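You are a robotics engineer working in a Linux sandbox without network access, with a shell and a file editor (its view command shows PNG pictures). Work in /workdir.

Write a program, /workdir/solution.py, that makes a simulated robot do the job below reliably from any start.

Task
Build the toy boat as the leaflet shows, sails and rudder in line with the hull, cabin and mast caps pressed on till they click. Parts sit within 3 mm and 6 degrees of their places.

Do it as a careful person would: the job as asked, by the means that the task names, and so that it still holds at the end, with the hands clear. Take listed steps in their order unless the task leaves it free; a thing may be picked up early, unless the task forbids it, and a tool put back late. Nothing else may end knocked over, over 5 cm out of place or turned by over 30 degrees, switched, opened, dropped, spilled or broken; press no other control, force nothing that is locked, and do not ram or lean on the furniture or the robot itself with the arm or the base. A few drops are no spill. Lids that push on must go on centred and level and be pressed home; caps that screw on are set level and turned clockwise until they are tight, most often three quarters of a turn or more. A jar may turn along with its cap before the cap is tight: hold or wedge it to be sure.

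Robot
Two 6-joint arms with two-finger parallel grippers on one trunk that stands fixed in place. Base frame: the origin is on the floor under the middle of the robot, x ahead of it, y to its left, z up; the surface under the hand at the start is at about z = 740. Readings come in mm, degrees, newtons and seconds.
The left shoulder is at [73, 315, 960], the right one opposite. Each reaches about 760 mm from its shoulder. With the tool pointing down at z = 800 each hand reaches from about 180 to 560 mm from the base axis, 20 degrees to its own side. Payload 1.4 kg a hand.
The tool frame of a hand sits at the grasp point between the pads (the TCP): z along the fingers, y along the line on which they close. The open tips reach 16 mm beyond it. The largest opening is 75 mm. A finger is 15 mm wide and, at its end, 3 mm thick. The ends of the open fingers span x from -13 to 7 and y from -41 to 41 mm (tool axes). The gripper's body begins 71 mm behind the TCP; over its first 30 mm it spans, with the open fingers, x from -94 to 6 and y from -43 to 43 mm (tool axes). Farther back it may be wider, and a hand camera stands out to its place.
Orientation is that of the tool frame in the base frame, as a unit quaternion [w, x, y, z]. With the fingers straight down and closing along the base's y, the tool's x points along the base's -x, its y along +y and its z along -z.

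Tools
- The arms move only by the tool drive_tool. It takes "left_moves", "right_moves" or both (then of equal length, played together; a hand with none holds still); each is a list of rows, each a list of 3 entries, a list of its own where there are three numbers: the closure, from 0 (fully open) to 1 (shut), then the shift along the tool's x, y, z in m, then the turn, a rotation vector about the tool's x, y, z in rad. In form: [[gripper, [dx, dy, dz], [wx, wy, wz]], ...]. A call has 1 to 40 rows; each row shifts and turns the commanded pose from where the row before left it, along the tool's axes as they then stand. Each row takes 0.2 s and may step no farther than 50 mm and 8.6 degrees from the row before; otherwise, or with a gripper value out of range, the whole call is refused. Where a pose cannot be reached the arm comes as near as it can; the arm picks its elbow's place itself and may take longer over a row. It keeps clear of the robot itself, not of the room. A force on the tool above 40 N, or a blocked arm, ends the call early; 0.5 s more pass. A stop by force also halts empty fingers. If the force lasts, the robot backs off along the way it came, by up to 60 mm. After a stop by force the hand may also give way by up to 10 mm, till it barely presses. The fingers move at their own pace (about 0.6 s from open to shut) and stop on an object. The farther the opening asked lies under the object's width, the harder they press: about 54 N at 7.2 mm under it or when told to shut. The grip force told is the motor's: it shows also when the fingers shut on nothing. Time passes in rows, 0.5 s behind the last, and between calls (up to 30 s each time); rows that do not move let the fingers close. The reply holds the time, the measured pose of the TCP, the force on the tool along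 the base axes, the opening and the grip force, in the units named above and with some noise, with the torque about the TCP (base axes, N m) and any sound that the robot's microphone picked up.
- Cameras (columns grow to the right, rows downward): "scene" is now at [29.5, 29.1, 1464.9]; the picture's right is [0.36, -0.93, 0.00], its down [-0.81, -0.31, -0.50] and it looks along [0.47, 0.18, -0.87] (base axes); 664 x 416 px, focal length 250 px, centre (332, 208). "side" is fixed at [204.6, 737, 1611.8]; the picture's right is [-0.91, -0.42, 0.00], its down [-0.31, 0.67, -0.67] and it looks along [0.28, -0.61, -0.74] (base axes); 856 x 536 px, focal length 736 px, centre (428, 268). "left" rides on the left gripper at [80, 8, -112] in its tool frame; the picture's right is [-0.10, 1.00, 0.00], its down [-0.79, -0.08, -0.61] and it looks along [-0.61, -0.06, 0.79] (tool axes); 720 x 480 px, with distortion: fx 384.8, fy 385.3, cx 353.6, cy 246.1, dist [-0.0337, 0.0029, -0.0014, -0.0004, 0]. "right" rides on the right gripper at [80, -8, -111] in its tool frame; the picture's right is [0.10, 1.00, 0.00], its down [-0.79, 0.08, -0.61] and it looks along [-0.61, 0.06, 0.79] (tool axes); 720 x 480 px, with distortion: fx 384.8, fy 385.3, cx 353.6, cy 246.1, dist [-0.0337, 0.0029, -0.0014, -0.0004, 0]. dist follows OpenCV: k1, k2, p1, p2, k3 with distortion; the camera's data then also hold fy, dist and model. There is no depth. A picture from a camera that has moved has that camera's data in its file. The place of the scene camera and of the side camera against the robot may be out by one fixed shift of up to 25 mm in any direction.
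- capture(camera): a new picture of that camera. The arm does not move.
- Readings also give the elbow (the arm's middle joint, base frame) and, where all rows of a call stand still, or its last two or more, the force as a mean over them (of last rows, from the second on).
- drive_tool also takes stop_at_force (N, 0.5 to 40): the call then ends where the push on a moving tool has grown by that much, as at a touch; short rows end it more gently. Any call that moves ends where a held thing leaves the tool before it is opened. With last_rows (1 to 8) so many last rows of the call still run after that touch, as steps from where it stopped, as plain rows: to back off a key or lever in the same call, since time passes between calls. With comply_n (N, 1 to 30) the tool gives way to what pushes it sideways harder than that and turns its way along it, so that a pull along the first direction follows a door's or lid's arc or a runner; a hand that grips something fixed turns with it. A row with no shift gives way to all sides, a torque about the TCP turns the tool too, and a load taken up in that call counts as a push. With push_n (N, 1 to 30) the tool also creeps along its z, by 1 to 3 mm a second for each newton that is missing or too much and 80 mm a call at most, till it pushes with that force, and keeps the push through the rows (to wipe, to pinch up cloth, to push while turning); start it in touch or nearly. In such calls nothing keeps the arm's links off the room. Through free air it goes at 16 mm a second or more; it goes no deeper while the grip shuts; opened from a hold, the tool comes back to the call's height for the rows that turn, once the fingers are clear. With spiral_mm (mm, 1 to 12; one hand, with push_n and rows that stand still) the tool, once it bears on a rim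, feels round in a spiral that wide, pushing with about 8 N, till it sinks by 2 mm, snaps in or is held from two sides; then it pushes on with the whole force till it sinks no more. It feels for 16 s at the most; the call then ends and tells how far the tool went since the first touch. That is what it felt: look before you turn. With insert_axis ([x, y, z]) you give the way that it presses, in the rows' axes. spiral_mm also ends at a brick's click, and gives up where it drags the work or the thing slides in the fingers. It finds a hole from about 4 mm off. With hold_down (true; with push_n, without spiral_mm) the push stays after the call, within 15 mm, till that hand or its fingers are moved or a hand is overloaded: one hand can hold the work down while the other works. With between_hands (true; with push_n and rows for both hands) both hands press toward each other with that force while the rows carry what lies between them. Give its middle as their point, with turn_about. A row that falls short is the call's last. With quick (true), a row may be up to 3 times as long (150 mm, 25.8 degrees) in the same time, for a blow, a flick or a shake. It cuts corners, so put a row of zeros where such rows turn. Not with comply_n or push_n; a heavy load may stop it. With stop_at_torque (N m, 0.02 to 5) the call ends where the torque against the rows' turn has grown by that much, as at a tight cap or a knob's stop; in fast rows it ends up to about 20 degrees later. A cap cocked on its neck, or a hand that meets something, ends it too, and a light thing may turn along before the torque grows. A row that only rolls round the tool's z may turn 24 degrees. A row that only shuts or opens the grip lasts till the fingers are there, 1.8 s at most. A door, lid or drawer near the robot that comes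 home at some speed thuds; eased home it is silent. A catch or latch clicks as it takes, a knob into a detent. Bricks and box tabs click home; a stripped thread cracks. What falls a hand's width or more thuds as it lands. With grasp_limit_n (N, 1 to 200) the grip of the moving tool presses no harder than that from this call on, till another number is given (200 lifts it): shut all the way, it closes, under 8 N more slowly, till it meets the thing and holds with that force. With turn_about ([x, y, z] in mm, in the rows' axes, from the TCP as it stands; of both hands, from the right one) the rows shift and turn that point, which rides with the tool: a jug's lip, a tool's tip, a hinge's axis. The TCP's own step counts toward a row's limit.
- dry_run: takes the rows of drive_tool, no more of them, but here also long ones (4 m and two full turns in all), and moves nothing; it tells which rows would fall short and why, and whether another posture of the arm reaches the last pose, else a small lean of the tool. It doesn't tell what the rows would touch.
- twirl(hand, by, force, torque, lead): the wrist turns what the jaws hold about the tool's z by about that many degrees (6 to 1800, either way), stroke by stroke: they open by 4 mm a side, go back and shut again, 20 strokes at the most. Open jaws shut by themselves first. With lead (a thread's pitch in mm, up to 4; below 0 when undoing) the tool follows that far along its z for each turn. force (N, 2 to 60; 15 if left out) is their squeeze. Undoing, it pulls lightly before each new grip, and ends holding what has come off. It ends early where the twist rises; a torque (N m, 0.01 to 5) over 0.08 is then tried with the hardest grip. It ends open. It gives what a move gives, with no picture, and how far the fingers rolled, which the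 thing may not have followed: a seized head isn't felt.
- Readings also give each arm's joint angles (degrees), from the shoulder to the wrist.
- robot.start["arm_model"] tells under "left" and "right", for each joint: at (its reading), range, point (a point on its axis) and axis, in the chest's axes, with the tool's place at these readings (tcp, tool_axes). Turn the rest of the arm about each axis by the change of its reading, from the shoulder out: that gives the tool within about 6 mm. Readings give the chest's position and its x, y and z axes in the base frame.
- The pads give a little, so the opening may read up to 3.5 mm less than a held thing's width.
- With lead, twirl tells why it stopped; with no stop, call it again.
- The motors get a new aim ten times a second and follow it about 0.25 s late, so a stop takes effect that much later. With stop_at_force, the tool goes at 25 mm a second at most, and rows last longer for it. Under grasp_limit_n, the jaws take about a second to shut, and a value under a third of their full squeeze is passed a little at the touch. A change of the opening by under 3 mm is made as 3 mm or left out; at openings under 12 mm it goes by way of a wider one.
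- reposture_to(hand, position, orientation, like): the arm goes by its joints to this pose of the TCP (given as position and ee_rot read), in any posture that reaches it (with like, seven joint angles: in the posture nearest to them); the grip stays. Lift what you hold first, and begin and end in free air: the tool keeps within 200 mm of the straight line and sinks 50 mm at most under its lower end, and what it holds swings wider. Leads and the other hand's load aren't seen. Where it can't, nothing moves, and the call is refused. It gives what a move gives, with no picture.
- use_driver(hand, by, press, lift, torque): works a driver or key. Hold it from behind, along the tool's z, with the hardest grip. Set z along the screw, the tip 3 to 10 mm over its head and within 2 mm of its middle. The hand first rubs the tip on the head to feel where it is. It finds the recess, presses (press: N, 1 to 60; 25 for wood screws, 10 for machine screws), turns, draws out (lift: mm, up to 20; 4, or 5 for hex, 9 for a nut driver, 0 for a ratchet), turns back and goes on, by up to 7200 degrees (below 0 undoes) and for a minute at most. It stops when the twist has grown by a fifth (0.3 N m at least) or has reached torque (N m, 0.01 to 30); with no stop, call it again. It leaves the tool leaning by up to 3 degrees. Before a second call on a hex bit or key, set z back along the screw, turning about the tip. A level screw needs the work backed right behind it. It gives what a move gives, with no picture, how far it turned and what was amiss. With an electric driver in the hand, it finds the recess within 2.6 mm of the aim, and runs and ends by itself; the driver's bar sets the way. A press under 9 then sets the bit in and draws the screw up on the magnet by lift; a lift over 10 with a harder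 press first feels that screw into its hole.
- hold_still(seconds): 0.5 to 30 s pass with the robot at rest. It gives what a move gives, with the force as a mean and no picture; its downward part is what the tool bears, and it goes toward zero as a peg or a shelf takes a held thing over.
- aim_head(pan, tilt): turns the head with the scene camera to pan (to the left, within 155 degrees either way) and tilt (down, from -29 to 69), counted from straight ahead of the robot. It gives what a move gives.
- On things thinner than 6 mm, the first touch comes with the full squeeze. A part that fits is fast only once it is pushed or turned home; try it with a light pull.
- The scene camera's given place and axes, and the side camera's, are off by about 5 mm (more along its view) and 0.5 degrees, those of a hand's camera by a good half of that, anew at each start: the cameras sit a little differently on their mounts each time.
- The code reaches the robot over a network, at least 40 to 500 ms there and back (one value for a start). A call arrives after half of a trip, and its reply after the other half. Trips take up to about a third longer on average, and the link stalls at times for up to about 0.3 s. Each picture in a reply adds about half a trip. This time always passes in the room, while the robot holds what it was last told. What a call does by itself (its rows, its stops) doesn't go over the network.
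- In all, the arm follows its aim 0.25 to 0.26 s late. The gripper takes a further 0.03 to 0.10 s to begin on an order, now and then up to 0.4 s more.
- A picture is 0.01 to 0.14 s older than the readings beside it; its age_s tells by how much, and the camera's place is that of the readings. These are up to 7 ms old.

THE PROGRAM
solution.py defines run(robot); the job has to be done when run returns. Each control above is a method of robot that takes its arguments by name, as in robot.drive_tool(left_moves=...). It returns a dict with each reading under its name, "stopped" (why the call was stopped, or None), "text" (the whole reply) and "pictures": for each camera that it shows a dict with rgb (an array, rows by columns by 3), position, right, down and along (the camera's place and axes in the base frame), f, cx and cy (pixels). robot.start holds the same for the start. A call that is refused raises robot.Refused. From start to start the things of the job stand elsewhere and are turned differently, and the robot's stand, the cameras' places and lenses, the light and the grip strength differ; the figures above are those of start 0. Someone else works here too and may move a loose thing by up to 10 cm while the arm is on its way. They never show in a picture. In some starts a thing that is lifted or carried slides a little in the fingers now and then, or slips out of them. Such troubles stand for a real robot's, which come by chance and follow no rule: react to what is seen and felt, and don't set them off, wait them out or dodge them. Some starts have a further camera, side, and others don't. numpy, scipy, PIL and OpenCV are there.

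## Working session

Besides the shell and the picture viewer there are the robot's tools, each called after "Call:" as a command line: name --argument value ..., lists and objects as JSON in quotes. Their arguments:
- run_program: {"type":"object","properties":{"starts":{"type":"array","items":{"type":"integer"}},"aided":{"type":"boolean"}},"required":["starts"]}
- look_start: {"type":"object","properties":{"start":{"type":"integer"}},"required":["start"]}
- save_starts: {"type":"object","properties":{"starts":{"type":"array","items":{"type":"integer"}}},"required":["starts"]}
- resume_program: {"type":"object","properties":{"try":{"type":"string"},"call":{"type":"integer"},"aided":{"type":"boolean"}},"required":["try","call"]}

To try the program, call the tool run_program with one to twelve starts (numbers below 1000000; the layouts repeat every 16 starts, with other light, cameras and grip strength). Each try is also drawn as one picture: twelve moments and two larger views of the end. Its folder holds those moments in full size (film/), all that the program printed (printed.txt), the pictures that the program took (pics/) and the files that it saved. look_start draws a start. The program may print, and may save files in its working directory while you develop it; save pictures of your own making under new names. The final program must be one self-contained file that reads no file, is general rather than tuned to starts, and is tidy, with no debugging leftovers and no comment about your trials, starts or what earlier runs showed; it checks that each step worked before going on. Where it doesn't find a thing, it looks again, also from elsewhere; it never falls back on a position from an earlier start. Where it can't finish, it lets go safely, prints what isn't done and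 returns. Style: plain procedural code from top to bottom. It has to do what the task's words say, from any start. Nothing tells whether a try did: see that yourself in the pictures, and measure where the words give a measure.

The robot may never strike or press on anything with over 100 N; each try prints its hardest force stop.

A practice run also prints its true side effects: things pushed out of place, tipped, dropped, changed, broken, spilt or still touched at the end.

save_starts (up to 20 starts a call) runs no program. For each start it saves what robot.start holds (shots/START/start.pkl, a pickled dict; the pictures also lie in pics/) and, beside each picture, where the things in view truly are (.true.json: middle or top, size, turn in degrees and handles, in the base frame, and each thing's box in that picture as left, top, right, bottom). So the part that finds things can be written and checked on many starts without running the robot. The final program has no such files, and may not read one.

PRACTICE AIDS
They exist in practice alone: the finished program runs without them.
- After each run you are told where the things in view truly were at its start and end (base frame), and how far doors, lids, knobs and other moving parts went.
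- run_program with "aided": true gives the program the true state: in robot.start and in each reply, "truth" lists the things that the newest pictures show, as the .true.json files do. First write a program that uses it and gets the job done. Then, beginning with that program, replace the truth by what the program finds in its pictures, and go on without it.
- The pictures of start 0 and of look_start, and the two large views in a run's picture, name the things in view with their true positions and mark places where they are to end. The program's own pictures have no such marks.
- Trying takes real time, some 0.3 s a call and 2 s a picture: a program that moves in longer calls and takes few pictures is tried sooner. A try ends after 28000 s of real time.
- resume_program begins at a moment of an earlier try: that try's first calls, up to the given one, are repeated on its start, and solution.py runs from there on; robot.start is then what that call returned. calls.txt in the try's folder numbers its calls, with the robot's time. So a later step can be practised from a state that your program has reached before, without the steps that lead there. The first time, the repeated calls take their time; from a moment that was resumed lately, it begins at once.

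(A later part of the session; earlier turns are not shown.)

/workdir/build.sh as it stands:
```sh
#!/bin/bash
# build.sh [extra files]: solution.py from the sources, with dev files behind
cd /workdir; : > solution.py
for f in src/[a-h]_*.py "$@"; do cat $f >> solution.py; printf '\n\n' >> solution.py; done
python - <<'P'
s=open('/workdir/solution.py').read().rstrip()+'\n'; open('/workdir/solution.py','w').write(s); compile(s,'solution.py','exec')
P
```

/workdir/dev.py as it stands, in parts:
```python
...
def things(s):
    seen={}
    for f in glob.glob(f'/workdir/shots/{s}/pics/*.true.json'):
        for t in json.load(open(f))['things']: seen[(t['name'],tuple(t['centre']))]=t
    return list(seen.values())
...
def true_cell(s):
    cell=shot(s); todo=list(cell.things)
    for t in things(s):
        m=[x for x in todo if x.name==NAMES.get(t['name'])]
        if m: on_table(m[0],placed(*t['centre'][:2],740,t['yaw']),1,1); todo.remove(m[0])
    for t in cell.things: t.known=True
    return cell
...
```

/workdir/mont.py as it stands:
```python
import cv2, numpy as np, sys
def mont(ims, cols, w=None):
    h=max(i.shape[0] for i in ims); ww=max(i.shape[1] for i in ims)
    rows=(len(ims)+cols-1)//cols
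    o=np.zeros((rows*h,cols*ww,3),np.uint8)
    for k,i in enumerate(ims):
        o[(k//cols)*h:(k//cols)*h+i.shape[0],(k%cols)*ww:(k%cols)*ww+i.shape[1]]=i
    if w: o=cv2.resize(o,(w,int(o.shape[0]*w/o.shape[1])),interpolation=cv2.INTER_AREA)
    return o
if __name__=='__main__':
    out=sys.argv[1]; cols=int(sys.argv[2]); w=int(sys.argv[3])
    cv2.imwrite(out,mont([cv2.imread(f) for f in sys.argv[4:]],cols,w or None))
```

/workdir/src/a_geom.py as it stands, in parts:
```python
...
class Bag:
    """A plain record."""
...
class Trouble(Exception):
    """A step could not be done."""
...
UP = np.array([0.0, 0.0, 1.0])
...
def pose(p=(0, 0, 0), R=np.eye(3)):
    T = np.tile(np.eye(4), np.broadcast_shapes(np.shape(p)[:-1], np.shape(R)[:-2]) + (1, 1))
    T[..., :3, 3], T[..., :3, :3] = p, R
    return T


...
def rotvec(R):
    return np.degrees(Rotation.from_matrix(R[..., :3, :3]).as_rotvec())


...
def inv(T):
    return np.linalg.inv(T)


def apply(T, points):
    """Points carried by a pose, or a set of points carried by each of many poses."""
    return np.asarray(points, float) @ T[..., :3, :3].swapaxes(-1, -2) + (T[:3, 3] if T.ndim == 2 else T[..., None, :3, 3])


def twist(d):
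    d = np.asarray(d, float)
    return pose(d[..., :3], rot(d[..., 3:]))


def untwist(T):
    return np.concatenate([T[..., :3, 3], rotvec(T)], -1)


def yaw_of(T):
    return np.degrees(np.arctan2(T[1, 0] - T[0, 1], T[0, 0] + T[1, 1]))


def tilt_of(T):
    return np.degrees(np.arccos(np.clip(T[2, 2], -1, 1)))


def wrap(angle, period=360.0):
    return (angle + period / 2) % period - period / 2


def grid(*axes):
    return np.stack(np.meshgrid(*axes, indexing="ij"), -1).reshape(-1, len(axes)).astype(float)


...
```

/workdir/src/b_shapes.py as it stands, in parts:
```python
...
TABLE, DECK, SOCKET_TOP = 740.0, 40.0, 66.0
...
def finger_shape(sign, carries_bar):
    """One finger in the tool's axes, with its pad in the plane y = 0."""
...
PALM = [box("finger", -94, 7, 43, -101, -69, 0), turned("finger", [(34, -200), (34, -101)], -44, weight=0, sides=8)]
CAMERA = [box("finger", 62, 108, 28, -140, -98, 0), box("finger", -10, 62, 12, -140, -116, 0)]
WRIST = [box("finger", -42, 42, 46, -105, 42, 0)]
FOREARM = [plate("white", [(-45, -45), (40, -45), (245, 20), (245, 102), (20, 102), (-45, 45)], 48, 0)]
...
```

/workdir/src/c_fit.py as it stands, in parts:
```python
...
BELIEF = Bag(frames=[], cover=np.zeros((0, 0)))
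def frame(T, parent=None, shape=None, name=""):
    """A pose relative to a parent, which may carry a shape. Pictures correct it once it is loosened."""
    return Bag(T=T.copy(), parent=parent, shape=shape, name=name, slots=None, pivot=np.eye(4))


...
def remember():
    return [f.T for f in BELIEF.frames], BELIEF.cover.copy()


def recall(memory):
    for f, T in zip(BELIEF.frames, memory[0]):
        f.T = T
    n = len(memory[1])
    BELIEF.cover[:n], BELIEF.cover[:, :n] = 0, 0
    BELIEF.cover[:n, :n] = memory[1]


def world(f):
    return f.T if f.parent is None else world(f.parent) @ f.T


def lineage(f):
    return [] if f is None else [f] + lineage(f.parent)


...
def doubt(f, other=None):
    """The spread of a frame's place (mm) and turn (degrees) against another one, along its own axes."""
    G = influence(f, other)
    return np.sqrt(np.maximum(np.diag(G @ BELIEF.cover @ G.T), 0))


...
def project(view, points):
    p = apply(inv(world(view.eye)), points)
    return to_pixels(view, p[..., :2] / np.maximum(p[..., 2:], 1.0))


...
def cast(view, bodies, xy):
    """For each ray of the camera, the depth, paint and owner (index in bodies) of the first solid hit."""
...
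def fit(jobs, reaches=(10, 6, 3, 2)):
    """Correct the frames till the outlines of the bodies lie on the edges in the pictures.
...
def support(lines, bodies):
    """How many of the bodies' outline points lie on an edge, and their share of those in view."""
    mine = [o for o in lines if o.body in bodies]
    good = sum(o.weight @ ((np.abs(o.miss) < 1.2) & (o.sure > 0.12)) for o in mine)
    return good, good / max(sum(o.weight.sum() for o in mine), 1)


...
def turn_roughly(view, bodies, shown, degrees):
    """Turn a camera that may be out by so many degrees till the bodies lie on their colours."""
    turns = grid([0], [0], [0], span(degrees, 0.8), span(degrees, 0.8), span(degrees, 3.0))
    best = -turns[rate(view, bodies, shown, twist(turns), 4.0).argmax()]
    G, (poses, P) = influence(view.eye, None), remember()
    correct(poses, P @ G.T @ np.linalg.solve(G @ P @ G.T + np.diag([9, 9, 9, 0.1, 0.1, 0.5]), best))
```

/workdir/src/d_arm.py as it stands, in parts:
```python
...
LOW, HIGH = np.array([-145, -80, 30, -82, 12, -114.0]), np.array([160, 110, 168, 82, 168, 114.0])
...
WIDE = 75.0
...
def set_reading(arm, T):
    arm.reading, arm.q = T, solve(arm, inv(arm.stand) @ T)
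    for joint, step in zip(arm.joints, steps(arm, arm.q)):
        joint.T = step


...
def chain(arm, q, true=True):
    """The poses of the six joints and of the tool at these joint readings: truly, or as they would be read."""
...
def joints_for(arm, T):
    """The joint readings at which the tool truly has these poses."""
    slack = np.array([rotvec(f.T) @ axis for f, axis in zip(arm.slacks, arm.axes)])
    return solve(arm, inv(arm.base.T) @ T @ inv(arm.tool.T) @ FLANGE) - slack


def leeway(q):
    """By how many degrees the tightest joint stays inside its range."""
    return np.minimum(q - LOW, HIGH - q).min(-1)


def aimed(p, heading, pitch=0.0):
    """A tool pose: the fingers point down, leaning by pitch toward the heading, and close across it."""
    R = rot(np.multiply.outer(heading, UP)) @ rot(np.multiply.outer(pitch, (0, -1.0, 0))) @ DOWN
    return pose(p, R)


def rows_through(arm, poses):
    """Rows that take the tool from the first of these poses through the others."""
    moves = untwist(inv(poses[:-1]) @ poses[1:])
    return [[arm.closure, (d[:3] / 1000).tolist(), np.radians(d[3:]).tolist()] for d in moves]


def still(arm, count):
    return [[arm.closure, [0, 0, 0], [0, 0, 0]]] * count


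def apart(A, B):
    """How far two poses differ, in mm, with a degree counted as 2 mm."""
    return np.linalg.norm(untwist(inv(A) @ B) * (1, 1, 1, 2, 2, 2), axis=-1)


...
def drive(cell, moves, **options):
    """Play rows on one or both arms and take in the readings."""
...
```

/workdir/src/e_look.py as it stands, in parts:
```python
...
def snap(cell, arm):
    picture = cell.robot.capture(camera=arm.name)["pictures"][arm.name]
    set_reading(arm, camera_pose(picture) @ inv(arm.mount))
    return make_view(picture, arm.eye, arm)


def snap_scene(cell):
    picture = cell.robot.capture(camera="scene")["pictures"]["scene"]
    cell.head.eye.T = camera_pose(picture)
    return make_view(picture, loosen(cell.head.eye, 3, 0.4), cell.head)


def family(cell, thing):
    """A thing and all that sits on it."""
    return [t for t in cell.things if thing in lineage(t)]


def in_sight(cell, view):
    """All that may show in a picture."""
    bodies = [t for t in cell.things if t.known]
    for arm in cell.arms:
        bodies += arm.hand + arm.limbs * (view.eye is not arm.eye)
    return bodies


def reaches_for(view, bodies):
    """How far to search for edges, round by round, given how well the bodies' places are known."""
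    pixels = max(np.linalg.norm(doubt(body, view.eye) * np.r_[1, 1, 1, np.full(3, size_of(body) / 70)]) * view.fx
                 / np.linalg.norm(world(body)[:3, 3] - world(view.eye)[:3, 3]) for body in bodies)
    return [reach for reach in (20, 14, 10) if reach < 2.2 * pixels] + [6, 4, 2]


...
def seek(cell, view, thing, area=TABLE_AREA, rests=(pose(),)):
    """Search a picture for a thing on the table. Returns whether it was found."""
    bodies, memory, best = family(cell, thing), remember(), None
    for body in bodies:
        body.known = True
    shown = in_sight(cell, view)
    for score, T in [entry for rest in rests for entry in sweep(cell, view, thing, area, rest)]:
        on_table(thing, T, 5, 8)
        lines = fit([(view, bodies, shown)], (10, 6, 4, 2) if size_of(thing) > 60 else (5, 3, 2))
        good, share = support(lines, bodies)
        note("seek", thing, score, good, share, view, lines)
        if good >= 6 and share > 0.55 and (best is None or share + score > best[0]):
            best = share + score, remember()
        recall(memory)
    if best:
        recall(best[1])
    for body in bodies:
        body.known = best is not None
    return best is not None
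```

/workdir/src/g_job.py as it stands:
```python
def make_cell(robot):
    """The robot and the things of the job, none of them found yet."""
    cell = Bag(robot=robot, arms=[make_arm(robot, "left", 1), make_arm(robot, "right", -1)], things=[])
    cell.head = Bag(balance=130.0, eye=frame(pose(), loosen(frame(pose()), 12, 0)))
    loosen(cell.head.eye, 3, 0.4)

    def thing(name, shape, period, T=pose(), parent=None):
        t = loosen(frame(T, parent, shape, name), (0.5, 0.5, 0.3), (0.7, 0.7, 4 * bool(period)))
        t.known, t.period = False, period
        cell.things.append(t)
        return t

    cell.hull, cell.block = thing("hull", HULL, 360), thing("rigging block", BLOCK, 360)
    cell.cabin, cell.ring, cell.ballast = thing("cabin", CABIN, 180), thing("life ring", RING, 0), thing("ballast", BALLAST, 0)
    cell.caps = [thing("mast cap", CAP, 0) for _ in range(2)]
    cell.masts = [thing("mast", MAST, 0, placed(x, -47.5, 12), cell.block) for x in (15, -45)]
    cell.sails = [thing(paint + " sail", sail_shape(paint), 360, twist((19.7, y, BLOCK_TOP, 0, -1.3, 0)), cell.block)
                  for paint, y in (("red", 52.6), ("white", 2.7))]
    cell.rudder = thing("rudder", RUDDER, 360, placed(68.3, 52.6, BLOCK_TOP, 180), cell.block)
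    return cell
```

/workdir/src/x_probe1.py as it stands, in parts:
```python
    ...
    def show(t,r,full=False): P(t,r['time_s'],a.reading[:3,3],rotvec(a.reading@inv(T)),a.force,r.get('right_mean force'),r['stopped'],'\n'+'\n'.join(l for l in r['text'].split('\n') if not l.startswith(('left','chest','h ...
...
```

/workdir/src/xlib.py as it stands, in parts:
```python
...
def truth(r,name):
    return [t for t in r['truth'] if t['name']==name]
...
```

```bash
cd /workdir && cat > src/e_plan.py <<'E'
# ---------------------------------------------------------------- moving clear of things

PARKED = np.array([-62, 0, 98, 72, 90, 0.0])
ROOMY = 14.0


def skin(shape, spacing):
    """Points on the surface of a shape, about so far apart."""
    points = []
    for s in shape:
        p = grid(*(np.linspace(a, b, 2 + int((b - a) / spacing)) for a, b in zip(s.v.min(0), s.v.max(0))))
        p = p[np.abs((p @ s.normal.T - s.reach).max(1)) < 0.6 * spacing]
        for _ in range(3):
            d = p @ s.normal.T - s.reach
            p = p - s.normal[d.argmax(1)] * d.max(1)[:, None]
        points += [s.v[::1 + len(s.v) // 12], p]
    points = np.vstack(points)
    return points[np.unique(np.round(points / (0.7 * spacing)), axis=0, return_index=True)[1]]


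FINGER_SKIN = np.vstack([skin(finger_shape(1, False)[:2], 5), skin(finger_shape(1, False)[2:], 13)])
LIMB_SKINS = [(6, skin(PALM, 20), 6), (6, skin(CAMERA, 20), 6), (3, skin(WRIST, 40), 14), (2, skin(FOREARM, 50), 18)]


def gaps(points, padding, bodies):
    """For each set of points, how far it stays from each of the bodies and, last, from the table."""
    flat, pad = points.reshape(-1, 3), np.broadcast_to(padding, points.shape[:-1]).ravel()
    columns = []
    for body in bodies:
        p, gap = apply(inv(world(body)), flat), np.full(len(flat), 99.0)
        corners = np.vstack([s.v for s in body.shape])
        close = np.flatnonzero(((p > corners.min(0) - 55) & (p < corners.max(0) + 55)).all(1))
        for s in body.shape if len(close) else ():
            rough = np.maximum(s.v.min(0) - p[close], p[close] - s.v.max(0)).max(1)
            k = rough < np.minimum(gap[close], 55)
            exact = np.maximum(rough[k], (p[close[k]] @ s.normal.T - s.reach).max(1))
            gap[close[k]] = np.minimum(gap[close[k]], exact)
        columns.append(gap)
    return (np.stack(columns + [flat[:, 2] - TABLE], 1) - pad[:, None]).reshape(len(points), -1, len(bodies) + 1).min(1)


def arm_gaps(arm, q, opening, bodies, load=None):
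    """How far an arm, with the points of a load in its hand, stays from the bodies at each of these postures."""
    poses = chain(arm, q)
    finger = FINGER_SKIN + (0, opening / 2, 0)
    pieces = LIMB_SKINS + [(6, np.vstack([finger, finger * (1, -1, 1)]), 0)] + [(6, load, 0)] * (load is not None)
    return gaps(np.concatenate([apply(poses[:, link], points) for link, points, _ in pieces], 1),
                np.concatenate([np.full(len(points), pad) for _, points, pad in pieces]), bodies)


def other(cell, arm):
    return cell.arms[arm is cell.arms[0]]


def obstacles(cell, arm=None):
    """The room and the things in it; for an arm, also the other arm, but not what it holds."""
    bodies = [cell.room] + [t for t in cell.things if t.known and not (arm and arm.tool in lineage(t))]
    return bodies + (other(cell, arm).hand + other(cell, arm).limbs if arm else [])


def raised(T, mm):
    return pose(np.multiply.outer(mm, UP)) @ T


def stations(way, pace=1.0):
    """Postures along a way through the given ones, one for each row, starting and ending gently."""
    lengths = np.maximum(np.linalg.norm(np.diff(way, axis=0) * (1.8, 1.7, 1.3, 1, 1, 0.8), axis=1), 1e-3)
    marks, count = np.r_[0, np.cumsum(lengths)], 2 + int(lengths.sum() / (3.6 * pace))
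    speed = np.minimum(np.minimum(np.arange(count), np.arange(count)[::-1]) + 1, 3)
    at = np.r_[0, np.cumsum(speed)] / speed.sum() * marks[-1]
    return np.stack([np.interp(at, marks, column) for column in np.transpose(way)], 1)


def find_way(cell, arm, goal):
    """The shortest of a number of ways from the arm's posture to another that keeps clear of all things."""
    load = apply(arm.held.T, skin(arm.held.shape, 10)) if arm.held else None
    bodies, ends = obstacles(cell, arm), np.array([arm.q, goal])
    end_gaps, tools = arm_gaps(arm, ends, arm.opening, bodies, load), chain(arm, ends)[:, -1]
    heights = tools[:, 2, 3]
    ways = [ends]
    for level in np.r_[heights.max() + np.array([0, 35, 80, 130, 190])]:
        for back in (0, 12):
            vias = np.clip(joints_for(arm, raised(tools, level - heights)) + np.array([0, -back, back, 0, 0, 0]), LOW, HIGH)
            ways += [np.vstack([arm.q, vias[k], goal]) for k in ([0], [1], [0, 1])]
    chance = np.random.default_rng(0)
    for _ in range(60):
        vias = np.clip(ends + chance.normal((0, -15, 0, 5, 0, 0), (15, 12, 18, 20, 15, 20), (2, 6)), LOW, HIGH)
        ways.append(np.vstack([arm.q, vias, goal]))
    for way in sorted(ways, key=lambda w: len(stations(w))):
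        q = stations(way, 0.6)
        travelled = np.linalg.norm(chain(arm, q)[:, None, -1, :3, 3] - tools[:, :3, 3], axis=-1)
        needed = np.minimum((end_gaps - 1.5 + 0.15 * travelled[..., None]).min(1), ROOMY)
        if (arm_gaps(arm, q, arm.opening, bodies, load) >= needed).all():
            return way
    return None


def follow(cell, arm, q, **options):
    """Drive an arm through postures."""
    reply = drive(cell, {arm: rows_through(arm, chain(arm, q, False)[:, -1])}, **options)
    if arm.held and arm.opening < arm.width - 4.5:
        thing, arm.held = arm.held, None
        thing.parent, thing.T, thing.known = None, world(thing), False
        raise Trouble(f"the {thing.name} slipped from the fingers")
    return reply


def travel(cell, arm, goal):
    """Take an arm to a posture, round whatever is in the way."""
    for _ in range(3):
        if np.abs(goal - arm.q).max() < 2.5:
            return
        way = find_way(cell, arm, goal)
        if way is None:
            break
        reply = follow(cell, arm, stations(way))
        note("travel", arm, goal, way, reply)
    if np.abs(goal - arm.q).max() > 8:
        raise Trouble(f"the {arm.name} arm has no free way")


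def slide(cell, arm, goal, pace=20.0, **options):
    """Move the tool straight toward a pose. Returns the robot's reply."""
    now = world(arm.tool)
    move = untwist(inv(now) @ goal)
    count = 1 + int(max(np.linalg.norm(move[:3]) / pace, np.linalg.norm(move[3:]) / 4))
    return follow(cell, arm, joints_for(arm, now @ twist(np.linspace(0, move, count + 1))), **options)


def reach(cell, arm, goal, within=2.5, tries=3):
    """Move the tool straight to a pose and make up for what it falls short."""
    for _ in range(tries):
        if apart(world(arm.tool), goal) > within:
            slide(cell, arm, goal)


def set_opening(cell, arm, opening, **options):
    arm.closure = float(np.clip(1 - opening / WIDE, 0, 1))
    return drive(cell, {arm: still(arm, 1)}, **options)


def vantages(cell, arm, spot, distances=(260, 320, 390), lowest=0.0, heading=None, across=None, pitch=35):
    """Postures, the best first, from which an arm's camera sees a spot: on a heading, or across another."""
    options = grid(range(-180, 180, 15), range(-10, 66, 15), distances)
    T = aimed(np.zeros(3), options[:, 0], options[:, 1])
    T[:, :3, 3] = spot - apply(T, arm.mount[None, :3, 3])[:, 0] - options[:, 2:] * (T[:, :3, :3] @ (-0.4, 0, 0.917))
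    q = joints_for(arm, T)
    cost = ((options[:, 1] - pitch) / 35) ** 2 + options[:, 2] / 200 + 2 / np.maximum(leeway(q), 1)
    if heading is not None:
        cost += (wrap(options[:, 0] - heading) / 40) ** 2
    if across is not None:
        cost += 4 * np.cos(np.radians(options[:, 0] - across)) ** 2
    order = [i for i in np.argsort(cost) if leeway(q[i]) > 0 and T[i, 2, 3] > lowest][:120]
    bodies = obstacles(cell, arm)
    for i in order:
        if arm_gaps(arm, q[i:i + 1], WIDE, bodies).min() > 28:
            eye = frame(T[i] @ arm.mount)
            p = apply(inv(eye.T), spot + grid([-7, 7], [-7, 7], [-4, 12]))
            if (cast(Bag(eye=eye), bodies, p[:, :2] / p[:, 2:])[0] > p[:, 2] - 35).mean() > 0.8:
                yield q[i]


def go_look(cell, arm, spot, **wishes):
    """Take an arm to where its camera sees a spot. Returns whether there is such a place."""
    for q, _ in zip(vantages(cell, arm, spot, **wishes), range(4)):
        if find_way(cell, arm, q) is not None:
            arm.closure = 0.0
            travel(cell, arm, q)
            return True
    return False
E
git mv 2>/dev/null; mv src/e_look.py src/f_look.py
cat >> src/f_look.py <<'E'


def look(cell, arms, bodies):
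    """Take a picture with each of these arms' cameras and fit the bodies in all of them at once."""
    views = [snap(cell, arm) for arm in arms]
    jobs = [(view, bodies, in_sight(cell, view)) for view in views]
    lines = fit(jobs, max((reaches_for(view, bodies) for view in views), key=len))
    note("look", views, lines, bodies)
    return lines


def learn_mount(cell, arm):
    """Find how the camera sits on the hand from where it sees the open fingers."""
    view = snap(cell, arm)
    lines = fit([(view, arm.fingers, arm.hand)], (20, 14, 10, 6, 4, 2))
    note("look", [view], lines, arm.fingers)


def sight_landmarks(cell, arm, marks):
    """Correct an arm's readings by a picture of things whose places are known. Returns the view if it fits."""
    view, memory = snap(cell, arm), remember()
    shown = in_sight(cell, view)
    for degrees in (min(12.0, 1 + 3 * doubt(arm.eye)[3:].max()), 12.0):
        turn_roughly(view, marks, shown, degrees)
        lines = fit([(view, marks, shown)], (20, 14, 10, 6, 4, 2))
        note("look", [view], lines, marks)
        good, share = support(lines, marks)
        if good > 80 and share > 0.6:
            return view
        recall(memory)
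    return None


def survey(cell):
    """Find all things of the job, and learn by them how far the arms' readings are out."""
    left, right = cell.arms
    for arm in cell.arms:
        arm.closure = 0.0
        travel(cell, arm, PARKED)
        learn_mount(cell, arm)
    for pan, tilt in ((10, 56), (28, 52), (-15, 58), (5, 46)):
        cell.robot.aim_head(pan=pan, tilt=tilt)
        view = snap_scene(cell)
        if all([thing.known or seek(cell, view, thing) for thing in (cell.block, cell.hull)]):
            break
    else:
        raise Trouble("the hull or the rigging block is not to be seen")
    marks = [cell.hull] + family(cell, cell.block)
    loose = [cell.cabin, cell.ring, cell.ballast] + cell.caps
    for arm, spots in ((left, [cell.block, cell.hull, cell.hull]), (right, [cell.hull] * 3)):
        for thing, swing, pitch in zip(spots, (0, 45, -45), (20, 5, 25)):
            spot = world(thing)[:3, 3] + 40 * UP
            go_look(cell, arm, spot, distances=(330, 400, 470), lowest=985, heading=bearing(arm, spot) + swing, pitch=pitch)
            view = sight_landmarks(cell, arm, marks)
            for part in loose if view else ():
                if not part.known:
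                    seek(cell, view, part)
        travel(cell, arm, PARKED)
    for part in loose:
        if not part.known:
            search(cell, part)


def bearing(arm, spot):
    return np.degrees(np.arctan2(*(spot - arm.stand[:3, 3])[1::-1]))


def search(cell, thing):
    """Look over the whole table for a thing."""
    left, right = cell.arms
    for arm, spot in ((right, (560, -330)), (right, (340, -330)), (right, (600, -50)), (right, (360, -20)), (left, (600, 200)),
                      (left, (340, 200)), (left, (520, 500))):
        spot = np.r_[spot, TABLE + 30]
        travel(cell, other(cell, arm), PARKED)
        if go_look(cell, arm, spot, distances=(330, 400, 470), lowest=985, heading=bearing(arm, spot), pitch=0):
            if seek(cell, snap(cell, arm), thing):
                travel(cell, arm, PARKED)
                return
    raise Trouble(f"the {thing.name} is not to be seen")
E
sed -i 's/if good >= 6 and share > 0.55 and/if good >= 14 and share > 0.72 and/' src/f_look.py
sed -i 's/^    cell.head = Bag(balance/    cell.room = frame(pose(), None, ROOM, "room")\n    cell.head = Bag(balance/' src/g_job.py
cat > src/x_log.py <<'E'
import pickle, time, os, sys
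np.set_printoptions(precision=1,suppress=True,linewidth=200)
LOG=open('log.txt','w'); T0=time.time(); COUNT=[0,0]; CELL=[None]
def P(*a): print(f'[{COUNT[1]} {time.time()-T0:.0f}]',*a,file=LOG,flush=True)
def draw(v,lines,s=1):
    im=np.ascontiguousarray(np.clip(v.rgb[:,:,::-1]*125,0,255).astype(np.uint8))
    im=cv2.resize(im,None,fx=2,fy=2,interpolation=cv2.INTER_CUBIC)
    for o in lines:
        if o.view is not v: continue
        for k,q in enumerate(project(v,apply(world(o.body),o.point))):
            good=abs(o.miss[k])<1.2 and o.sure[k]>.12
            cv2.circle(im,tuple(np.round(((q+.5)*2-.5)*16).astype(int)),20,(0,255,0) if good else (255,0,255),-1,cv2.LINE_AA,4)
    return im[::-1,::-1] if v.rgb.shape[1]==720 else im
def note(kind,*a):
    if kind=='look':
        views,lines,bodies=a; COUNT[0]+=1; txt=[]
        for i,v in enumerate(views):
            cv2.imwrite(f'v{COUNT[0]:03d}_{i}.jpg',draw(v,lines))
            mine=[o for o in lines if o.view is v]
            txt.append(' '.join('%s %d/%.2f'%(b.name.replace(' ','_'),*support(mine,[b])) for b in bodies if any(o.body is b for o in mine)))
        P(f'look v{COUNT[0]:03d}',' || '.join(txt))
    elif kind=='seek':
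        t,score,good,share,v,lines=a
        if share>.5: P('seek',t.name,'%.2f %d %.2f'%(score,good,share),t.T[:3,3],round(yaw_of(t.T)))
    elif kind=='travel':
        arm,goal,way,reply=a
        if reply['stopped'] or np.abs(goal-arm.q).max()>2.5: P('travel',arm.name,len(way),goal,arm.q-goal,reply['stopped'])
    else: P(kind,*[np.round(x,1) if isinstance(x,(float,np.floating)) else x for x in a])
class Spy:
    def __init__(s,robot): s.robot=robot; s.start=robot.start; s.Refused=robot.Refused; s.truth={}
    def __getattr__(s,name):
        f=getattr(s.robot,name)
        def call(**k):
            r=f(**k); COUNT[1]+=1
            for t in r.get('truth',[]): s.truth[t['name']]=t
            extra=[l for l in r.get('text','').split('\n') if not l.startswith(('left_','right_','left joints','right joints','chest','head','time_s','stops so far')) and l.strip()]
            if extra and name!='capture': P('  says',' / '.join(extra)[:330])
            return r
        return call
def save_state(cell,tag):
    robot=cell.robot; cell.robot=None
    pickle.dump((plain(cell),),open(f'state_{COUNT[1]:04d}_{tag}.pkl','wb')); cell.robot=robot; P('== state',tag)
def plain(cell):
    seen={}; out=[]
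    def enc(x):
        if isinstance(x,Bag):
            if id(x) not in seen:
                seen[id(x)]=len(out); d={}; out.append(d); d.update({k:enc(v) for k,v in x.__dict__.items()})
            return ('@bag',seen[id(x)])
        if isinstance(x,list): return [enc(v) for v in x]
        if isinstance(x,tuple): return tuple(enc(v) for v in x)
        return x
    return enc([cell,BELIEF]),out,COUNT[1]
def load_state(path,robot):
    root,out,n=pickle.load(open(path,'rb'))[0]; bags=[Bag() for _ in out]
    def dec(x):
        if isinstance(x,tuple) and len(x)==2 and isinstance(x[0],str) and x[0]=='@bag': return bags[x[1]]
        if isinstance(x,list): return [dec(v) for v in x]
        if isinstance(x,tuple): return tuple(dec(v) for v in x)
        return x
    for b,d in zip(bags,out): b.__dict__.update({k:dec(v) for k,v in d.items()})
    cell,belief=dec(root); BELIEF.__dict__.update(belief.__dict__); cell.robot=robot; COUNT[1]=n
    return cell
def report(cell):
    for t in cell.things: T=world(t); P('  ',t.name,t.known,T[:3,3],round(yaw_of(T),1),round(tilt_of(T),1),doubt(t))
    for a in cell.arms: P('  ',a.name,untwist(inv(a.stand)@a.base.T),np.array([rotvec(f.T)@x for f,x in zip(a.slacks,a.axes)]),untwist(inv(a.mount)@a.eye.T),doubt(a.tool,cell.hull))
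E
cat > src/x_probe2.py <<'E'
def run(robot):
    cell=make_cell(Spy(robot))
    try: survey(cell)
    finally: report(cell)
    save_state(cell,'survey')
E
./build.sh src/x_log.py src/x_probe2.py && cat > t_way.py <<'E'
from dev import *
for s in range(16):
    cell=true_cell(s); t0=time.time(); out=[]
    for a in cell.arms:
        w=find_way(cell,a,PARKED); q=stations(w); d=untwist(inv(chain(a,q)[:-1,-1])@chain(a,q)[1:,-1])
        out+=[len(w),len(q),np.linalg.norm(d[:,:3],axis=1).max().round(),np.linalg.norm(d[:,3:],axis=1).max().round(1)]
        set_reading(a,chain(a,PARKED,False)[-1])
    for a in cell.arms:
        sp=world(cell.hull)[:3,3]+40*UP
        for sw in (0,45,-45):
            q=next(vantages(cell,a,sp,distances=(330,400,470),lowest=985,heading=bearing(a,sp)+sw,pitch=20),None); out.append(None if q is None else q.round().astype(int).tolist())
    print(s,round(time.time()-t0,1),*out)
print(chain(a,PARKED)[-1],len(FINGER_SKIN),[len(x[1]) for x in LIMB_SKINS])
E
python t_way.py
```

```text
0 0.2 2 15 4.0 5.2 2 58 12.0 1.2 [31, -22, 119, 63, 90, 1] [44, -19, 117, 64, 99, 27] [3, -2, 102, 73, 71, -71] [57, 13, 87, 60, 94, 11] [37, 25, 70, 73, 74, -51] [57, 13, 87, 60, 94, 11]
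1 0.1 2 18 5.0 4.2 2 22 7.0 3.3 [27, -8, 109, 59, 89, -3] [49, 12, 87, 72, 108, 62] [9, 2, 98, 66, 75, -49] [47, 19, 79, 62, 91, 2] [34, 28, 67, 70, 77, -39] [59, 32, 60, 73, 104, 42]
2 0.2 2 18 7.0 4.2 2 56 11.0 1.2 [32, 16, 84, 61, 91, 2] [44, 27, 67, 71, 104, 42] [19, 24, 72, 69, 77, -40] [38, 22, 75, 63, 93, 7] [25, 28, 66, 69, 79, -33] [44, 27, 68, 68, 100, 27]
3 0.2 2 38 10.0 1.8 2 27 9.0 2.6 [12, -19, 117, 62, 89, -3] [38, 2, 99, 72, 108, 66] [-9, -8, 108, 68, 74, -52] [52, 44, 41, 76, 87, -7] [52, 44, 41, 76, 87, -7] [52, 44, 41, 76, 87, -7]
4 0.2 2 22 8.0 3.3 2 40 10.0 1.7 [33, 31, 62, 67, 91, 3] [39, 35, 55, 72, 98, 22] [21, 41, 45, 78, 78, -37] [29, 27, 68, 65, 90, -1] [18, 38, 50, 77, 77, -41] [41, 40, 47, 78, 103, 39]
5 0.1 2 20 8.0 3.7 2 18 6.0 4.2 [40, 24, 72, 64, 88, -5] [52, 34, 57, 73, 102, 35] [28, 37, 52, 77, 76, -45] [26, 4, 98, 59, 89, -4] [12, 14, 86, 67, 75, -47] [46, 23, 73, 74, 107, 59]
6 0.2 2 51 11.0 1.3 2 17 6.0 4.5 [38, 26, 70, 65, 93, 8] [44, 31, 62, 70, 100, 28] [26, 31, 61, 71, 79, -33] [30, 16, 83, 61, 90, 0] [23, 18, 80, 63, 83, -21] [42, 26, 68, 70, 103, 40]
7 0.2 2 20 8.0 3.7 2 48 10.0 1.4 None None None [13, -32, 124, 68, 94, 12] [-26, -14, 113, 74, 71, -70] [35, -15, 113, 73, 108, 63]
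8 0.1 2 16 4.0 4.8 2 23 8.0 3.1 [25, 31, 62, 67, 88, -5] [36, 42, 42, 79, 102, 34] [19, 35, 55, 72, 81, -25] [33, 44, 40, 76, 91, 3] [28, 47, 35, 79, 84, -16] [33, 44, 40, 76, 91, 3]
9 0.2 2 49 10.0 1.4 2 51 11.0 1.3 [40, 26, 69, 65, 94, 10] [46, 32, 59, 71, 100, 30] [28, 31, 61, 71, 79, -31] [28, 13, 87, 60, 89, -2] [15, 22, 74, 69, 76, -43] [41, 23, 74, 68, 103, 39]
10 0.2 2 32 10.0 2.2 2 27 9.0 2.6 [15, -25, 121, 65, 90, 0] [38, -13, 112, 68, 106, 51] [-14, -4, 104, 74, 71, -73] [55, 36, 55, 70, 88, -5] [49, 40, 47, 75, 81, -24] [55, 36, 55, 70, 88, -5]
11 0.2 2 16 3.0 4.8 2 28 9.0 2.5 [24, -42, 128, 75, 93, 8] [43, -35, 125, 76, 104, 42] [-15, -30, 123, 78, 73, -59] [58, 27, 68, 66, 84, -16] [52, 33, 58, 73, 78, -36] [58, 27, 68, 66, 84, -16]
12 0.1 2 16 4.0 4.8 2 23 9.0 3.1 [23, 15, 84, 61, 87, -7] [36, 22, 74, 67, 102, 34] [10, 27, 67, 73, 75, -48] [35, 36, 54, 70, 87, -9] [30, 42, 43, 77, 80, -29] [41, 37, 53, 71, 94, 11]
13 0.2 2 41 10.0 1.7 2 23 9.0 3.1 [21, -5, 106, 59, 87, -8] [44, 12, 87, 70, 107, 57] [5, 7, 93, 68, 74, -53] [47, 26, 69, 65, 91, 1] [35, 36, 54, 75, 77, -39] [58, 40, 47, 78, 103, 41]
14 0.2 2 51 11.0 1.3 2 20 8.0 3.7 [23, 10, 91, 60, 88, -6] [42, 28, 66, 75, 107, 55] [10, 21, 76, 70, 75, -48] [38, 31, 61, 68, 88, -7] [32, 36, 54, 73, 81, -27] [49, 41, 45, 77, 101, 33]
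15 0.2 2 49 10.0 1.4 2 52 12.0 1.3 [31, 19, 79, 62, 90, 1] [43, 31, 62, 73, 104, 41] [18, 28, 66, 71, 77, -40] [36, 24, 72, 64, 92, 6] [24, 31, 61, 71, 78, -35] [42, 29, 65, 68, 99, 26]
[[  -0.46    0.88    0.08  186.46]
 [   0.87    0.47   -0.15 -537.83]
 [  -0.17    0.     -0.98 1005.03]
 [   0.      0.      0.      1.  ]] 189 [194, 92, 54, 65]
```

```bash
cd /workdir && python - <<'E'
s=open('src/e_plan.py').read()
a=s.index('def stations('); b=s.index('def find_way(')
s=s[:a]+'''def stations(arm, way, pace=1.0):
    """Postures along a way through the given ones, one for each row, starting and ending gently."""
    q = np.vstack([np.linspace(a, b, 8, endpoint=False) for a, b in zip(way[:-1], way[1:])] + [way[-1]])
    tools = chain(arm, q)[:, -1]
    moves = untwist(inv(tools[:-1]) @ tools[1:])
    lengths = np.max([np.linalg.norm(moves[:, :3], axis=1) / 32, np.linalg.norm(moves[:, 3:], axis=1) / 6,
                      np.abs(np.diff(q, axis=0)).max(1) / 7], 0) + 1e-4
    marks, count = np.r_[0, np.cumsum(lengths)], 3 + int(lengths.sum() / pace)
    speed = np.minimum(np.minimum(np.arange(count), np.arange(count)[::-1]) + 1, 3)
    at = np.r_[0, np.cumsum(speed)] / speed.sum() * marks[-1]
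    return np.stack([np.interp(at, marks, column) for column in q.T], 1)


'''+s[b:]
s=s.replace('len(stations(w))','len(stations(arm, w))').replace('stations(way, 0.6)','stations(arm, way, 0.4)').replace('stations(way))','stations(arm, way))')
s=s.replace('''    ways = [ends]
    for level in np.r_[heights.max() + np.array([0, 35, 80, 130, 190])]:''','''    ways = [ends]
    for level in heights.max() + np.array([0, 35, 80, 130, 190]):''')
open('src/e_plan.py','w').write(s)
s=open('src/f_look.py').read()
s=s.replace('distances=(330, 400, 470)','distances=(330, 400, 470, 560)')
open('src/f_look.py','w').write(s)
E
sed -i 's/stations(w)/stations(a,w)/; s/400,470/400,470,560/' t_way.py; python t_way.py | cut -c1-120 | head -9; ./build.sh src/x_log.py src/x_probe2.py
```

```text
0 0.2 2 14 4.0 5.7 2 22 31.0 3.6 [31, -22, 119, 63, 90, 1] [44, -19, 117, 64, 99, 27] [3, -2, 102, 73, 71, -71] [57, 13,
1 0.2 2 14 7.0 5.7 2 14 13.0 5.7 [27, -8, 109, 59, 89, -3] [49, 12, 87, 72, 108, 62] [9, 2, 98, 66, 75, -49] [47, 19, 79
2 0.2 2 14 10.0 5.7 2 20 32.0 3.9 [32, 16, 84, 61, 91, 2] [44, 27, 67, 71, 104, 42] [19, 24, 72, 69, 77, -40] [38, 22, 7
3 0.2 2 14 30.0 5.7 2 14 19.0 5.7 [12, -19, 117, 62, 89, -3] [38, 2, 99, 72, 108, 66] [-9, -8, 108, 68, 74, -52] [52, 44
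4 0.2 2 14 15.0 5.7 2 15 31.0 5.3 [33, 31, 62, 67, 91, 3] [39, 35, 55, 72, 98, 22] [21, 41, 45, 78, 78, -37] [29, 27, 68
5 0.2 2 14 12.0 5.7 2 14 9.0 5.7 [40, 24, 72, 64, 88, -5] [52, 34, 57, 73, 102, 35] [28, 37, 52, 77, 76, -45] [26, 4, 98
6 0.2 2 19 32.0 4.3 2 14 7.0 5.7 [38, 26, 70, 65, 93, 8] [44, 31, 62, 70, 100, 28] [26, 31, 61, 71, 79, -33] [30, 16, 83
7 0.2 2 14 12.0 5.7 2 17 32.0 4.6 [40, -6, 103, 53, 71, -30] [40, -6, 103, 53, 71, -30] [27, 15, 79, 69, 59, -58] [13, -
8 0.2 2 14 5.0 5.7 2 14 15.0 5.7 [25, 31, 62, 67, 88, -5] [36, 42, 42, 79, 102, 34] [19, 35, 55, 72, 81, -25] [33, 44, 4
```

Call:
run_program --starts '[1,7]' --aided true

```text
start 1: the program ran to its end; ended at 63 s after 20 calls; force stops 0; side effects: none; picture: runs/007_start1/film.png
truly, at the start (base frame, mm): boat hull middle [453.0, 102.0, 773.0], turned -12.0 degrees; ballast weight middle [683.0, -97.0, 756.0], turned 103.0 degrees; life ring middle [528.0, -118.0, 747.0], turned 29.0 degrees; rudder middle [544.0, 262.0, 769.0], turned 89.0 degrees; mast middle [447.0, 382.0, 827.0], turned -91.0 degrees; white sail middle [496.0, 359.0, 831.0], turned -91.0 degrees; mast middle [445.0, 322.0, 827.0], turned -91.0 degrees; red sail middle [546.0, 357.0, 831.0], turned -91.0 degrees; boat cabin middle [640.0, -33.0, 751.0], turned -69.0 degrees; mast cap middle [540.0, -27.0, 750.0], turned 151.0 degrees; mast cap middle [654.0, -364.0, 750.0], turned -161.0 degrees; rigging block middle [493.0, 336.0, 777.0], turned -91.0 degrees
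truly, at the end (base frame, mm): boat hull middle [453.0, 102.0, 773.0], turned -12.0 degrees; ballast weight middle [683.0, -97.0, 756.0], turned 103.0 degrees; life ring middle [528.0, -118.0, 747.0], turned 29.0 degrees; rudder middle [544.0, 262.0, 769.0], turned 89.0 degrees; mast middle [447.0, 382.0, 827.0], turned -91.0 degrees; white sail middle [496.0, 359.0, 831.0], turned -91.0 degrees; mast middle [445.0, 322.0, 827.0], turned -91.0 degrees; red sail middle [546.0, 357.0, 831.0], turned -91.0 degrees; boat cabin middle [640.0, -33.0, 751.0], turned -69.0 degrees; mast cap middle [540.0, -27.0, 750.0], turned 151.0 degrees; mast cap middle [654.0, -364.0, 750.0], turned -161.0 degrees; rigging block middle [493.0, 336.0, 777.0], turned -91.0 degrees

start 7: the program ran to its end; ended at 55 s after 20 calls; force stops 0; side effects: none; picture: runs/007_start7/film.png
truly, at the start (base frame, mm): boat hull middle [387.0, -274.0, 773.0], turned -144.0 degrees; ballast weight middle [531.0, 88.0, 756.0], turned 38.0 degrees; life ring middle [565.0, -8.0, 747.0], turned 125.0 degrees; rudder middle [456.0, 222.0, 769.0], turned 57.0 degrees; mast middle [435.0, 375.0, 827.0], turned -123.0 degrees; white sail middle [465.0, 329.0, 831.0], turned -123.0 degrees; mast middle [403.0, 324.0, 827.0], turned -123.0 degrees; red sail middle [508.0, 302.0, 831.0], turned -123.0 degrees; boat cabin middle [682.0, -317.0, 751.0], turned -3.0 degrees; mast cap middle [468.0, -9.0, 750.0], turned 170.0 degrees; mast cap middle [647.0, -80.0, 750.0], turned 160.0 degrees; rigging block middle [451.0, 311.0, 777.0], turned -123.0 degrees
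truly, at the end (base frame, mm): boat hull middle [387.0, -274.0, 773.0], turned -144.0 degrees; ballast weight middle [531.0, 88.0, 756.0], turned 38.0 degrees; life ring middle [565.0, -8.0, 747.0], turned 125.0 degrees; rudder middle [456.0, 222.0, 769.0], turned 57.0 degrees; mast middle [435.0, 375.0, 827.0], turned -123.0 degrees; white sail middle [465.0, 329.0, 831.0], turned -123.0 degrees; mast middle [403.0, 324.0, 827.0], turned -123.0 degrees; red sail middle [508.0, 302.0, 831.0], turned -123.0 degrees; boat cabin middle [682.0, -317.0, 751.0], turned -3.0 degrees; mast cap middle [468.0, -9.0, 750.0], turned 170.0 degrees; mast cap middle [647.0, -80.0, 750.0], turned 160.0 degrees; rigging block middle [451.0, 311.0, 777.0], turned -123.0 degrees
```

```bash
cd /workdir; ls runs; for d in $(ls -d runs/* | tail -2); do cat $d/log.txt; done
```

```text
002_start1
004_start1
005_start0
006_start0
006_start8
007_start1
007_start7
[2 3] look v001 finger 4/0.05 finger 86/0.89
[4 5] look v002 finger 92/1.00 finger 79/1.00
[6 12] seek rigging block 0.71 161 0.99 [499.1 356.3 740. ] -91
[6 16] seek hull 0.85 108 1.00 [459.3 122.7 740. ] -12
[6 16] seek hull 0.74 72 0.58 [434.8 125.3 740. ] 170
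[8 23] look v003 hull 227/0.84 rigging_block 147/1.00 mast 73/0.97 mast 69/0.95 red_sail 68/0.92 white_sail 75/0.83 rudder 53/1.00
[8 23] seek cabin 0.69 58 0.88 [647.7 -13.9 740. ] 113
[8 23] seek cabin 0.62 40 0.55 [647.5 -14.2 740. ] 33
[8 23] seek cabin 0.61 41 0.55 [649.7 -15.  740. ] 97
[8 23] seek cabin 0.58 29 0.50 [649.  -16.6 740. ] 149
[8 23] seek ballast 0.67 22 0.96 [689.8 -77.  740. ] 0
[8 24] seek mast cap 0.74 24 1.00 [547.6  -9.  740. ] 1
[8 24] seek mast cap 0.75 11 1.00 [548.1  -8.5 740. ] 0
[10 28] look v004 hull 249/0.90 rigging_block 101/0.98 mast 73/0.96 mast 77/0.97 red_sail 26/0.81 white_sail 87/0.99 rudder 20/0.91
[10 28] seek life ring 0.88 30 0.81 [536.  -98.9 740. ] 0
[10 29] seek mast cap 0.77 9 1.00 [548.4  -8.7 740. ] 0
[10 29] seek mast cap 0.51 8 1.00 [ 663.3 -341.9  740. ] 0
[12 33] look v005 hull 259/0.83 rigging_block 41/0.95 red_sail 67/0.92 white_sail 38/0.95 rudder 86/0.96
[12 33] seek mast cap 0.75 9 1.00 [548.9  -8.5 740. ] 0
[12 33] seek mast cap 0.70 11 1.00 [ 665.5 -344.8  740. ] 0
[12 34] seek mast cap 0.55 1 1.00 [687.5 -74.1 740. ] 0
[15 42] look v006 hull 325/0.99 rigging_block 59/0.95 red_sail 65/0.98 white_sail 38/1.00 rudder 41/0.91
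[15 42] seek mast cap 0.75 13 1.00 [548.  -9. 740.] 0
[17 46] look v007 hull 327/0.98 rigging_block 82/0.93 mast 37/1.00 mast 24/0.73 red_sail 65/0.98 white_sail 57/1.00 rudder 44/0.98
[17 46] seek mast cap 0.76 16 1.00 [547.6  -9.2 740. ] 0
[19 50] look v008 hull 271/0.97 rigging_block 75/1.00 mast 12/1.00 mast 23/1.00 red_sail 47/1.00 rudder 44/0.98
[20 53]    hull True [459.4 119.1 740. ] -11.2 0.0 [1.9 1.8 0.2 0.1 0.1 0.3]
[20 53]    rigging block True [496.2 353.4 740. ] -90.9 0.0 [1.8 2.4 0.2 0.1 0.1 0.3]
[20 53]    cabin True [647.4 -14.8 740. ] 112.9 0.0 [2.  1.9 0.2 0.1 0.1 1.4]
[20 53]    life ring True [535.3 -99.7 740. ] -0.3 0.0 [2.1 1.9 0.2 0.1 0.1 7.3]
[20 53]    ballast True [689.8 -76.7 740. ] -0.4 0.0 [2.3 2.3 0.2 0.1 0.1 7.9]
[20 53]    mast cap True [547.6  -9.9 740. ] 0.7 0.0 [1.9 1.9 0.2 0.1 0.1 7.7]
[20 53]    mast cap True [547.5  -9.2 740. ] -0.1 0.0 [1.9 1.9 0.2 0.1 0.1 7.7]
[20 53]    mast True [448.5 339.1 751.9] -90.9 0.1 [1.9 2.4 0.3 0.2 0.2 0.3]
[20 53]    mast True [449.3 399.1 752. ] -90.9 0.1 [1.9 2.6 0.4 0.2 0.2 0.3]
[20 53]    red sail True [548.4 333.1 778.1] -90.3 1.3 [1.9 2.4 0.3 0.3 0.2 0.5]
[20 53]    white sail True [498.7 333.5 778.1] -89.5 1.2 [1.9 2.4 0.3 0.3 0.2 0.4]
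[20 53]    rudder True [548. 284. 778.] 87.5 0.8 [1.8 2.2 0.3 0.5 0.5 0.6]
[20 53]    left [ 0.9 11.1  1.2  0.1 -0.7  0.2] [-0.4  0.8 -0.3  0.   1.3  1.8] [-1.3  0.9  0.3  0.1  0.1  0. ] [2.  2.  1.8 0.3 0.3 0.3]
[20 53]    right [14.6 13.8  1.6 -0.6 -0.4  0.2] [0.3 0.1 0.4 1.4 0.6 1. ] [ 0.8  0.3 -6.5  0.1 -0.  -0.1] [6.2 4.7 4.1 0.7 0.8 0.3]
[20 53] == state survey
[2 3] look v001 finger 11/0.13 finger 100/0.98
[4 5] look v002 finger 104/1.00 finger 89/1.00
[6 12] seek rigging block 0.65 113 0.86 [457.7 322.  740. ] -123
[6 15] seek hull 0.75 113 0.99 [ 391.8 -265.9  740. ] -144
[6 15] seek hull 0.68 61 0.53 [ 409.1 -255.4  740. ] 31
[6 15] seek hull 0.58 54 0.51 [ 457.7 -212.8  740. ] 40
[8 22] look v003 rigging_block 126/0.95 mast 80/0.98 mast 76/0.99 red_sail 92/0.92 white_sail 107/0.99 rudder 61/0.88
[8 22] seek life ring 0.89 32 1.00 [570.5   2.7 740. ] -1
[8 23] seek ballast 0.81 32 1.00 [538.2  98.  740. ] 0
[8 23] seek mast cap 0.80 17 1.00 [652.9 -69.3 740. ] 0
[8 23] seek mast cap 0.75 24 1.00 [476.    0.4 740. ] 1
[8 23] seek mast cap 0.80 10 1.00 [652.7 -69.4 740. ] 0
[8 23] seek mast cap 0.74 24 1.00 [475.9   0.3 740. ] 1
[10 27] look v004 hull 217/0.93
[10 27] seek cabin 0.61 51 0.96 [ 686.2 -311.   740. ] -3
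[10 27] seek cabin 0.58 49 0.94 [ 686.1 -311.3  740. ] 176
[10 27] seek cabin 0.51 29 0.54 [ 685.6 -312.2  740. ] 63
[10 27] seek cabin 0.49 26 0.62 [ 684.  -315.5  740. ] 135
[12 30] look v005 hull 216/0.95
[15 37] look v006 hull 296/0.90
[17 41] look v007 hull 287/0.99 rigging_block 1/1.00
[19 45] look v008 hull 327/1.00
[20 48]    hull True [ 392. -267.  740.] -143.9 0.0 [2.2 2.3 0.2 0.1 0.1 0.4]
[20 48]    rigging block True [458.  318.6 740. ] -122.6 0.0 [2.2 2.4 0.2 0.1 0.1 0.4]
[20 48]    cabin True [ 686.3 -309.5  740. ] -2.4 0.0 [2.7 2.8 0.2 0.1 0.1 2.2]
[20 48]    life ring True [569.7   1.5 740. ] -1.1 0.0 [2.1 2.1 0.2 0.1 0.1 6.7]
[20 48]    ballast True [537.3  96.2 740. ] 0.6 0.0 [2.  1.9 0.2 0.1 0.1 7.3]
[20 48]    mast cap True [651.2 -69.9 740. ] -0.5 0.0 [2.6 2.4 0.2 0.1 0.1 7.8]
[20 48]    mast cap True [474.8  -0.9 740. ] 0.7 0.0 [2.  2.  0.2 0.1 0.1 7.6]
[20 48]    mast True [409.9 331.4 752.1] -122.6 0.1 [2.4 2.4 0.4 0.3 0.3 0.4]
[20 48]    mast True [442.2 382.1 752. ] -122.6 0.2 [2.4 2.6 0.4 0.3 0.3 0.4]
[20 48]    red sail True [491.7 273.7 778.1] -122.3 1.2 [2.1 2.4 0.4 0.4 0.4 0.8]
[20 48]    white sail True [449.7 300.4 778.1] -121.3 1.3 [2.2 2.4 0.3 0.4 0.3 0.6]
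[20 48]    rudder True [465.5 232.5 778. ] 55.5 0.3 [2.1 2.2 0.4 0.6 0.7 1. ]
[20 48]    left [-0.6 10.7  0.5 -0.1 -0.9 -0. ] [ 0.   0.4 -0.3 -1.6 -1.1  2.5] [ 2.4 -2.6  1.9 -0.1  0.1 -0.1] [3.9 4.3 3.  0.4 0.6 0.3]
[20 48]    right [ 8.4  2.1 -0.5  0.1 -0.5 -0. ] [ 0.  -0.2  0.2  0.8 -0.6  5. ] [-0.8 -2.5  5.7 -0.2 -0.   0. ] [2.6 2.8 2.1 0.4 0.4 0.3]
[20 48] == state survey
```

```bash
cd /workdir && cat > show.py <<'E'
import sys,cv2,numpy as np
# show.py run cols name[:x0,y0,x1,y1] ...
from mont import mont
import glob
d=sorted(glob.glob('/workdir/runs/'+sys.argv[1]+'*'))[-1]; cols=int(sys.argv[2]); ims=[]
W=1560//cols
for a in sys.argv[3:]:
    n,*b=a.split(':'); im=cv2.imread(f'{d}/{n}.jpg') if n[0]=='v' else cv2.imread(glob.glob(f'{d}/{n}*')[0])
    if b: x0,y0,x1,y1=map(int,b[0].split(',')); im=im[y0:y1,x0:x1]
    k=min(W/im.shape[1],W*.75/im.shape[0]); im=cv2.resize(im,None,fx=k,fy=k,interpolation=cv2.INTER_AREA if k<1 else cv2.INTER_CUBIC)
    cv2.putText(im,n,(5,18),0,.6,(0,255,255),2); ims.append(im)
cv2.imwrite('/workdir/view/a.png',mont(ims,cols))
E
python show.py 007_start1 2 v001_0 v002_0 v005_0 v007_0
```

```text
(no output)
```

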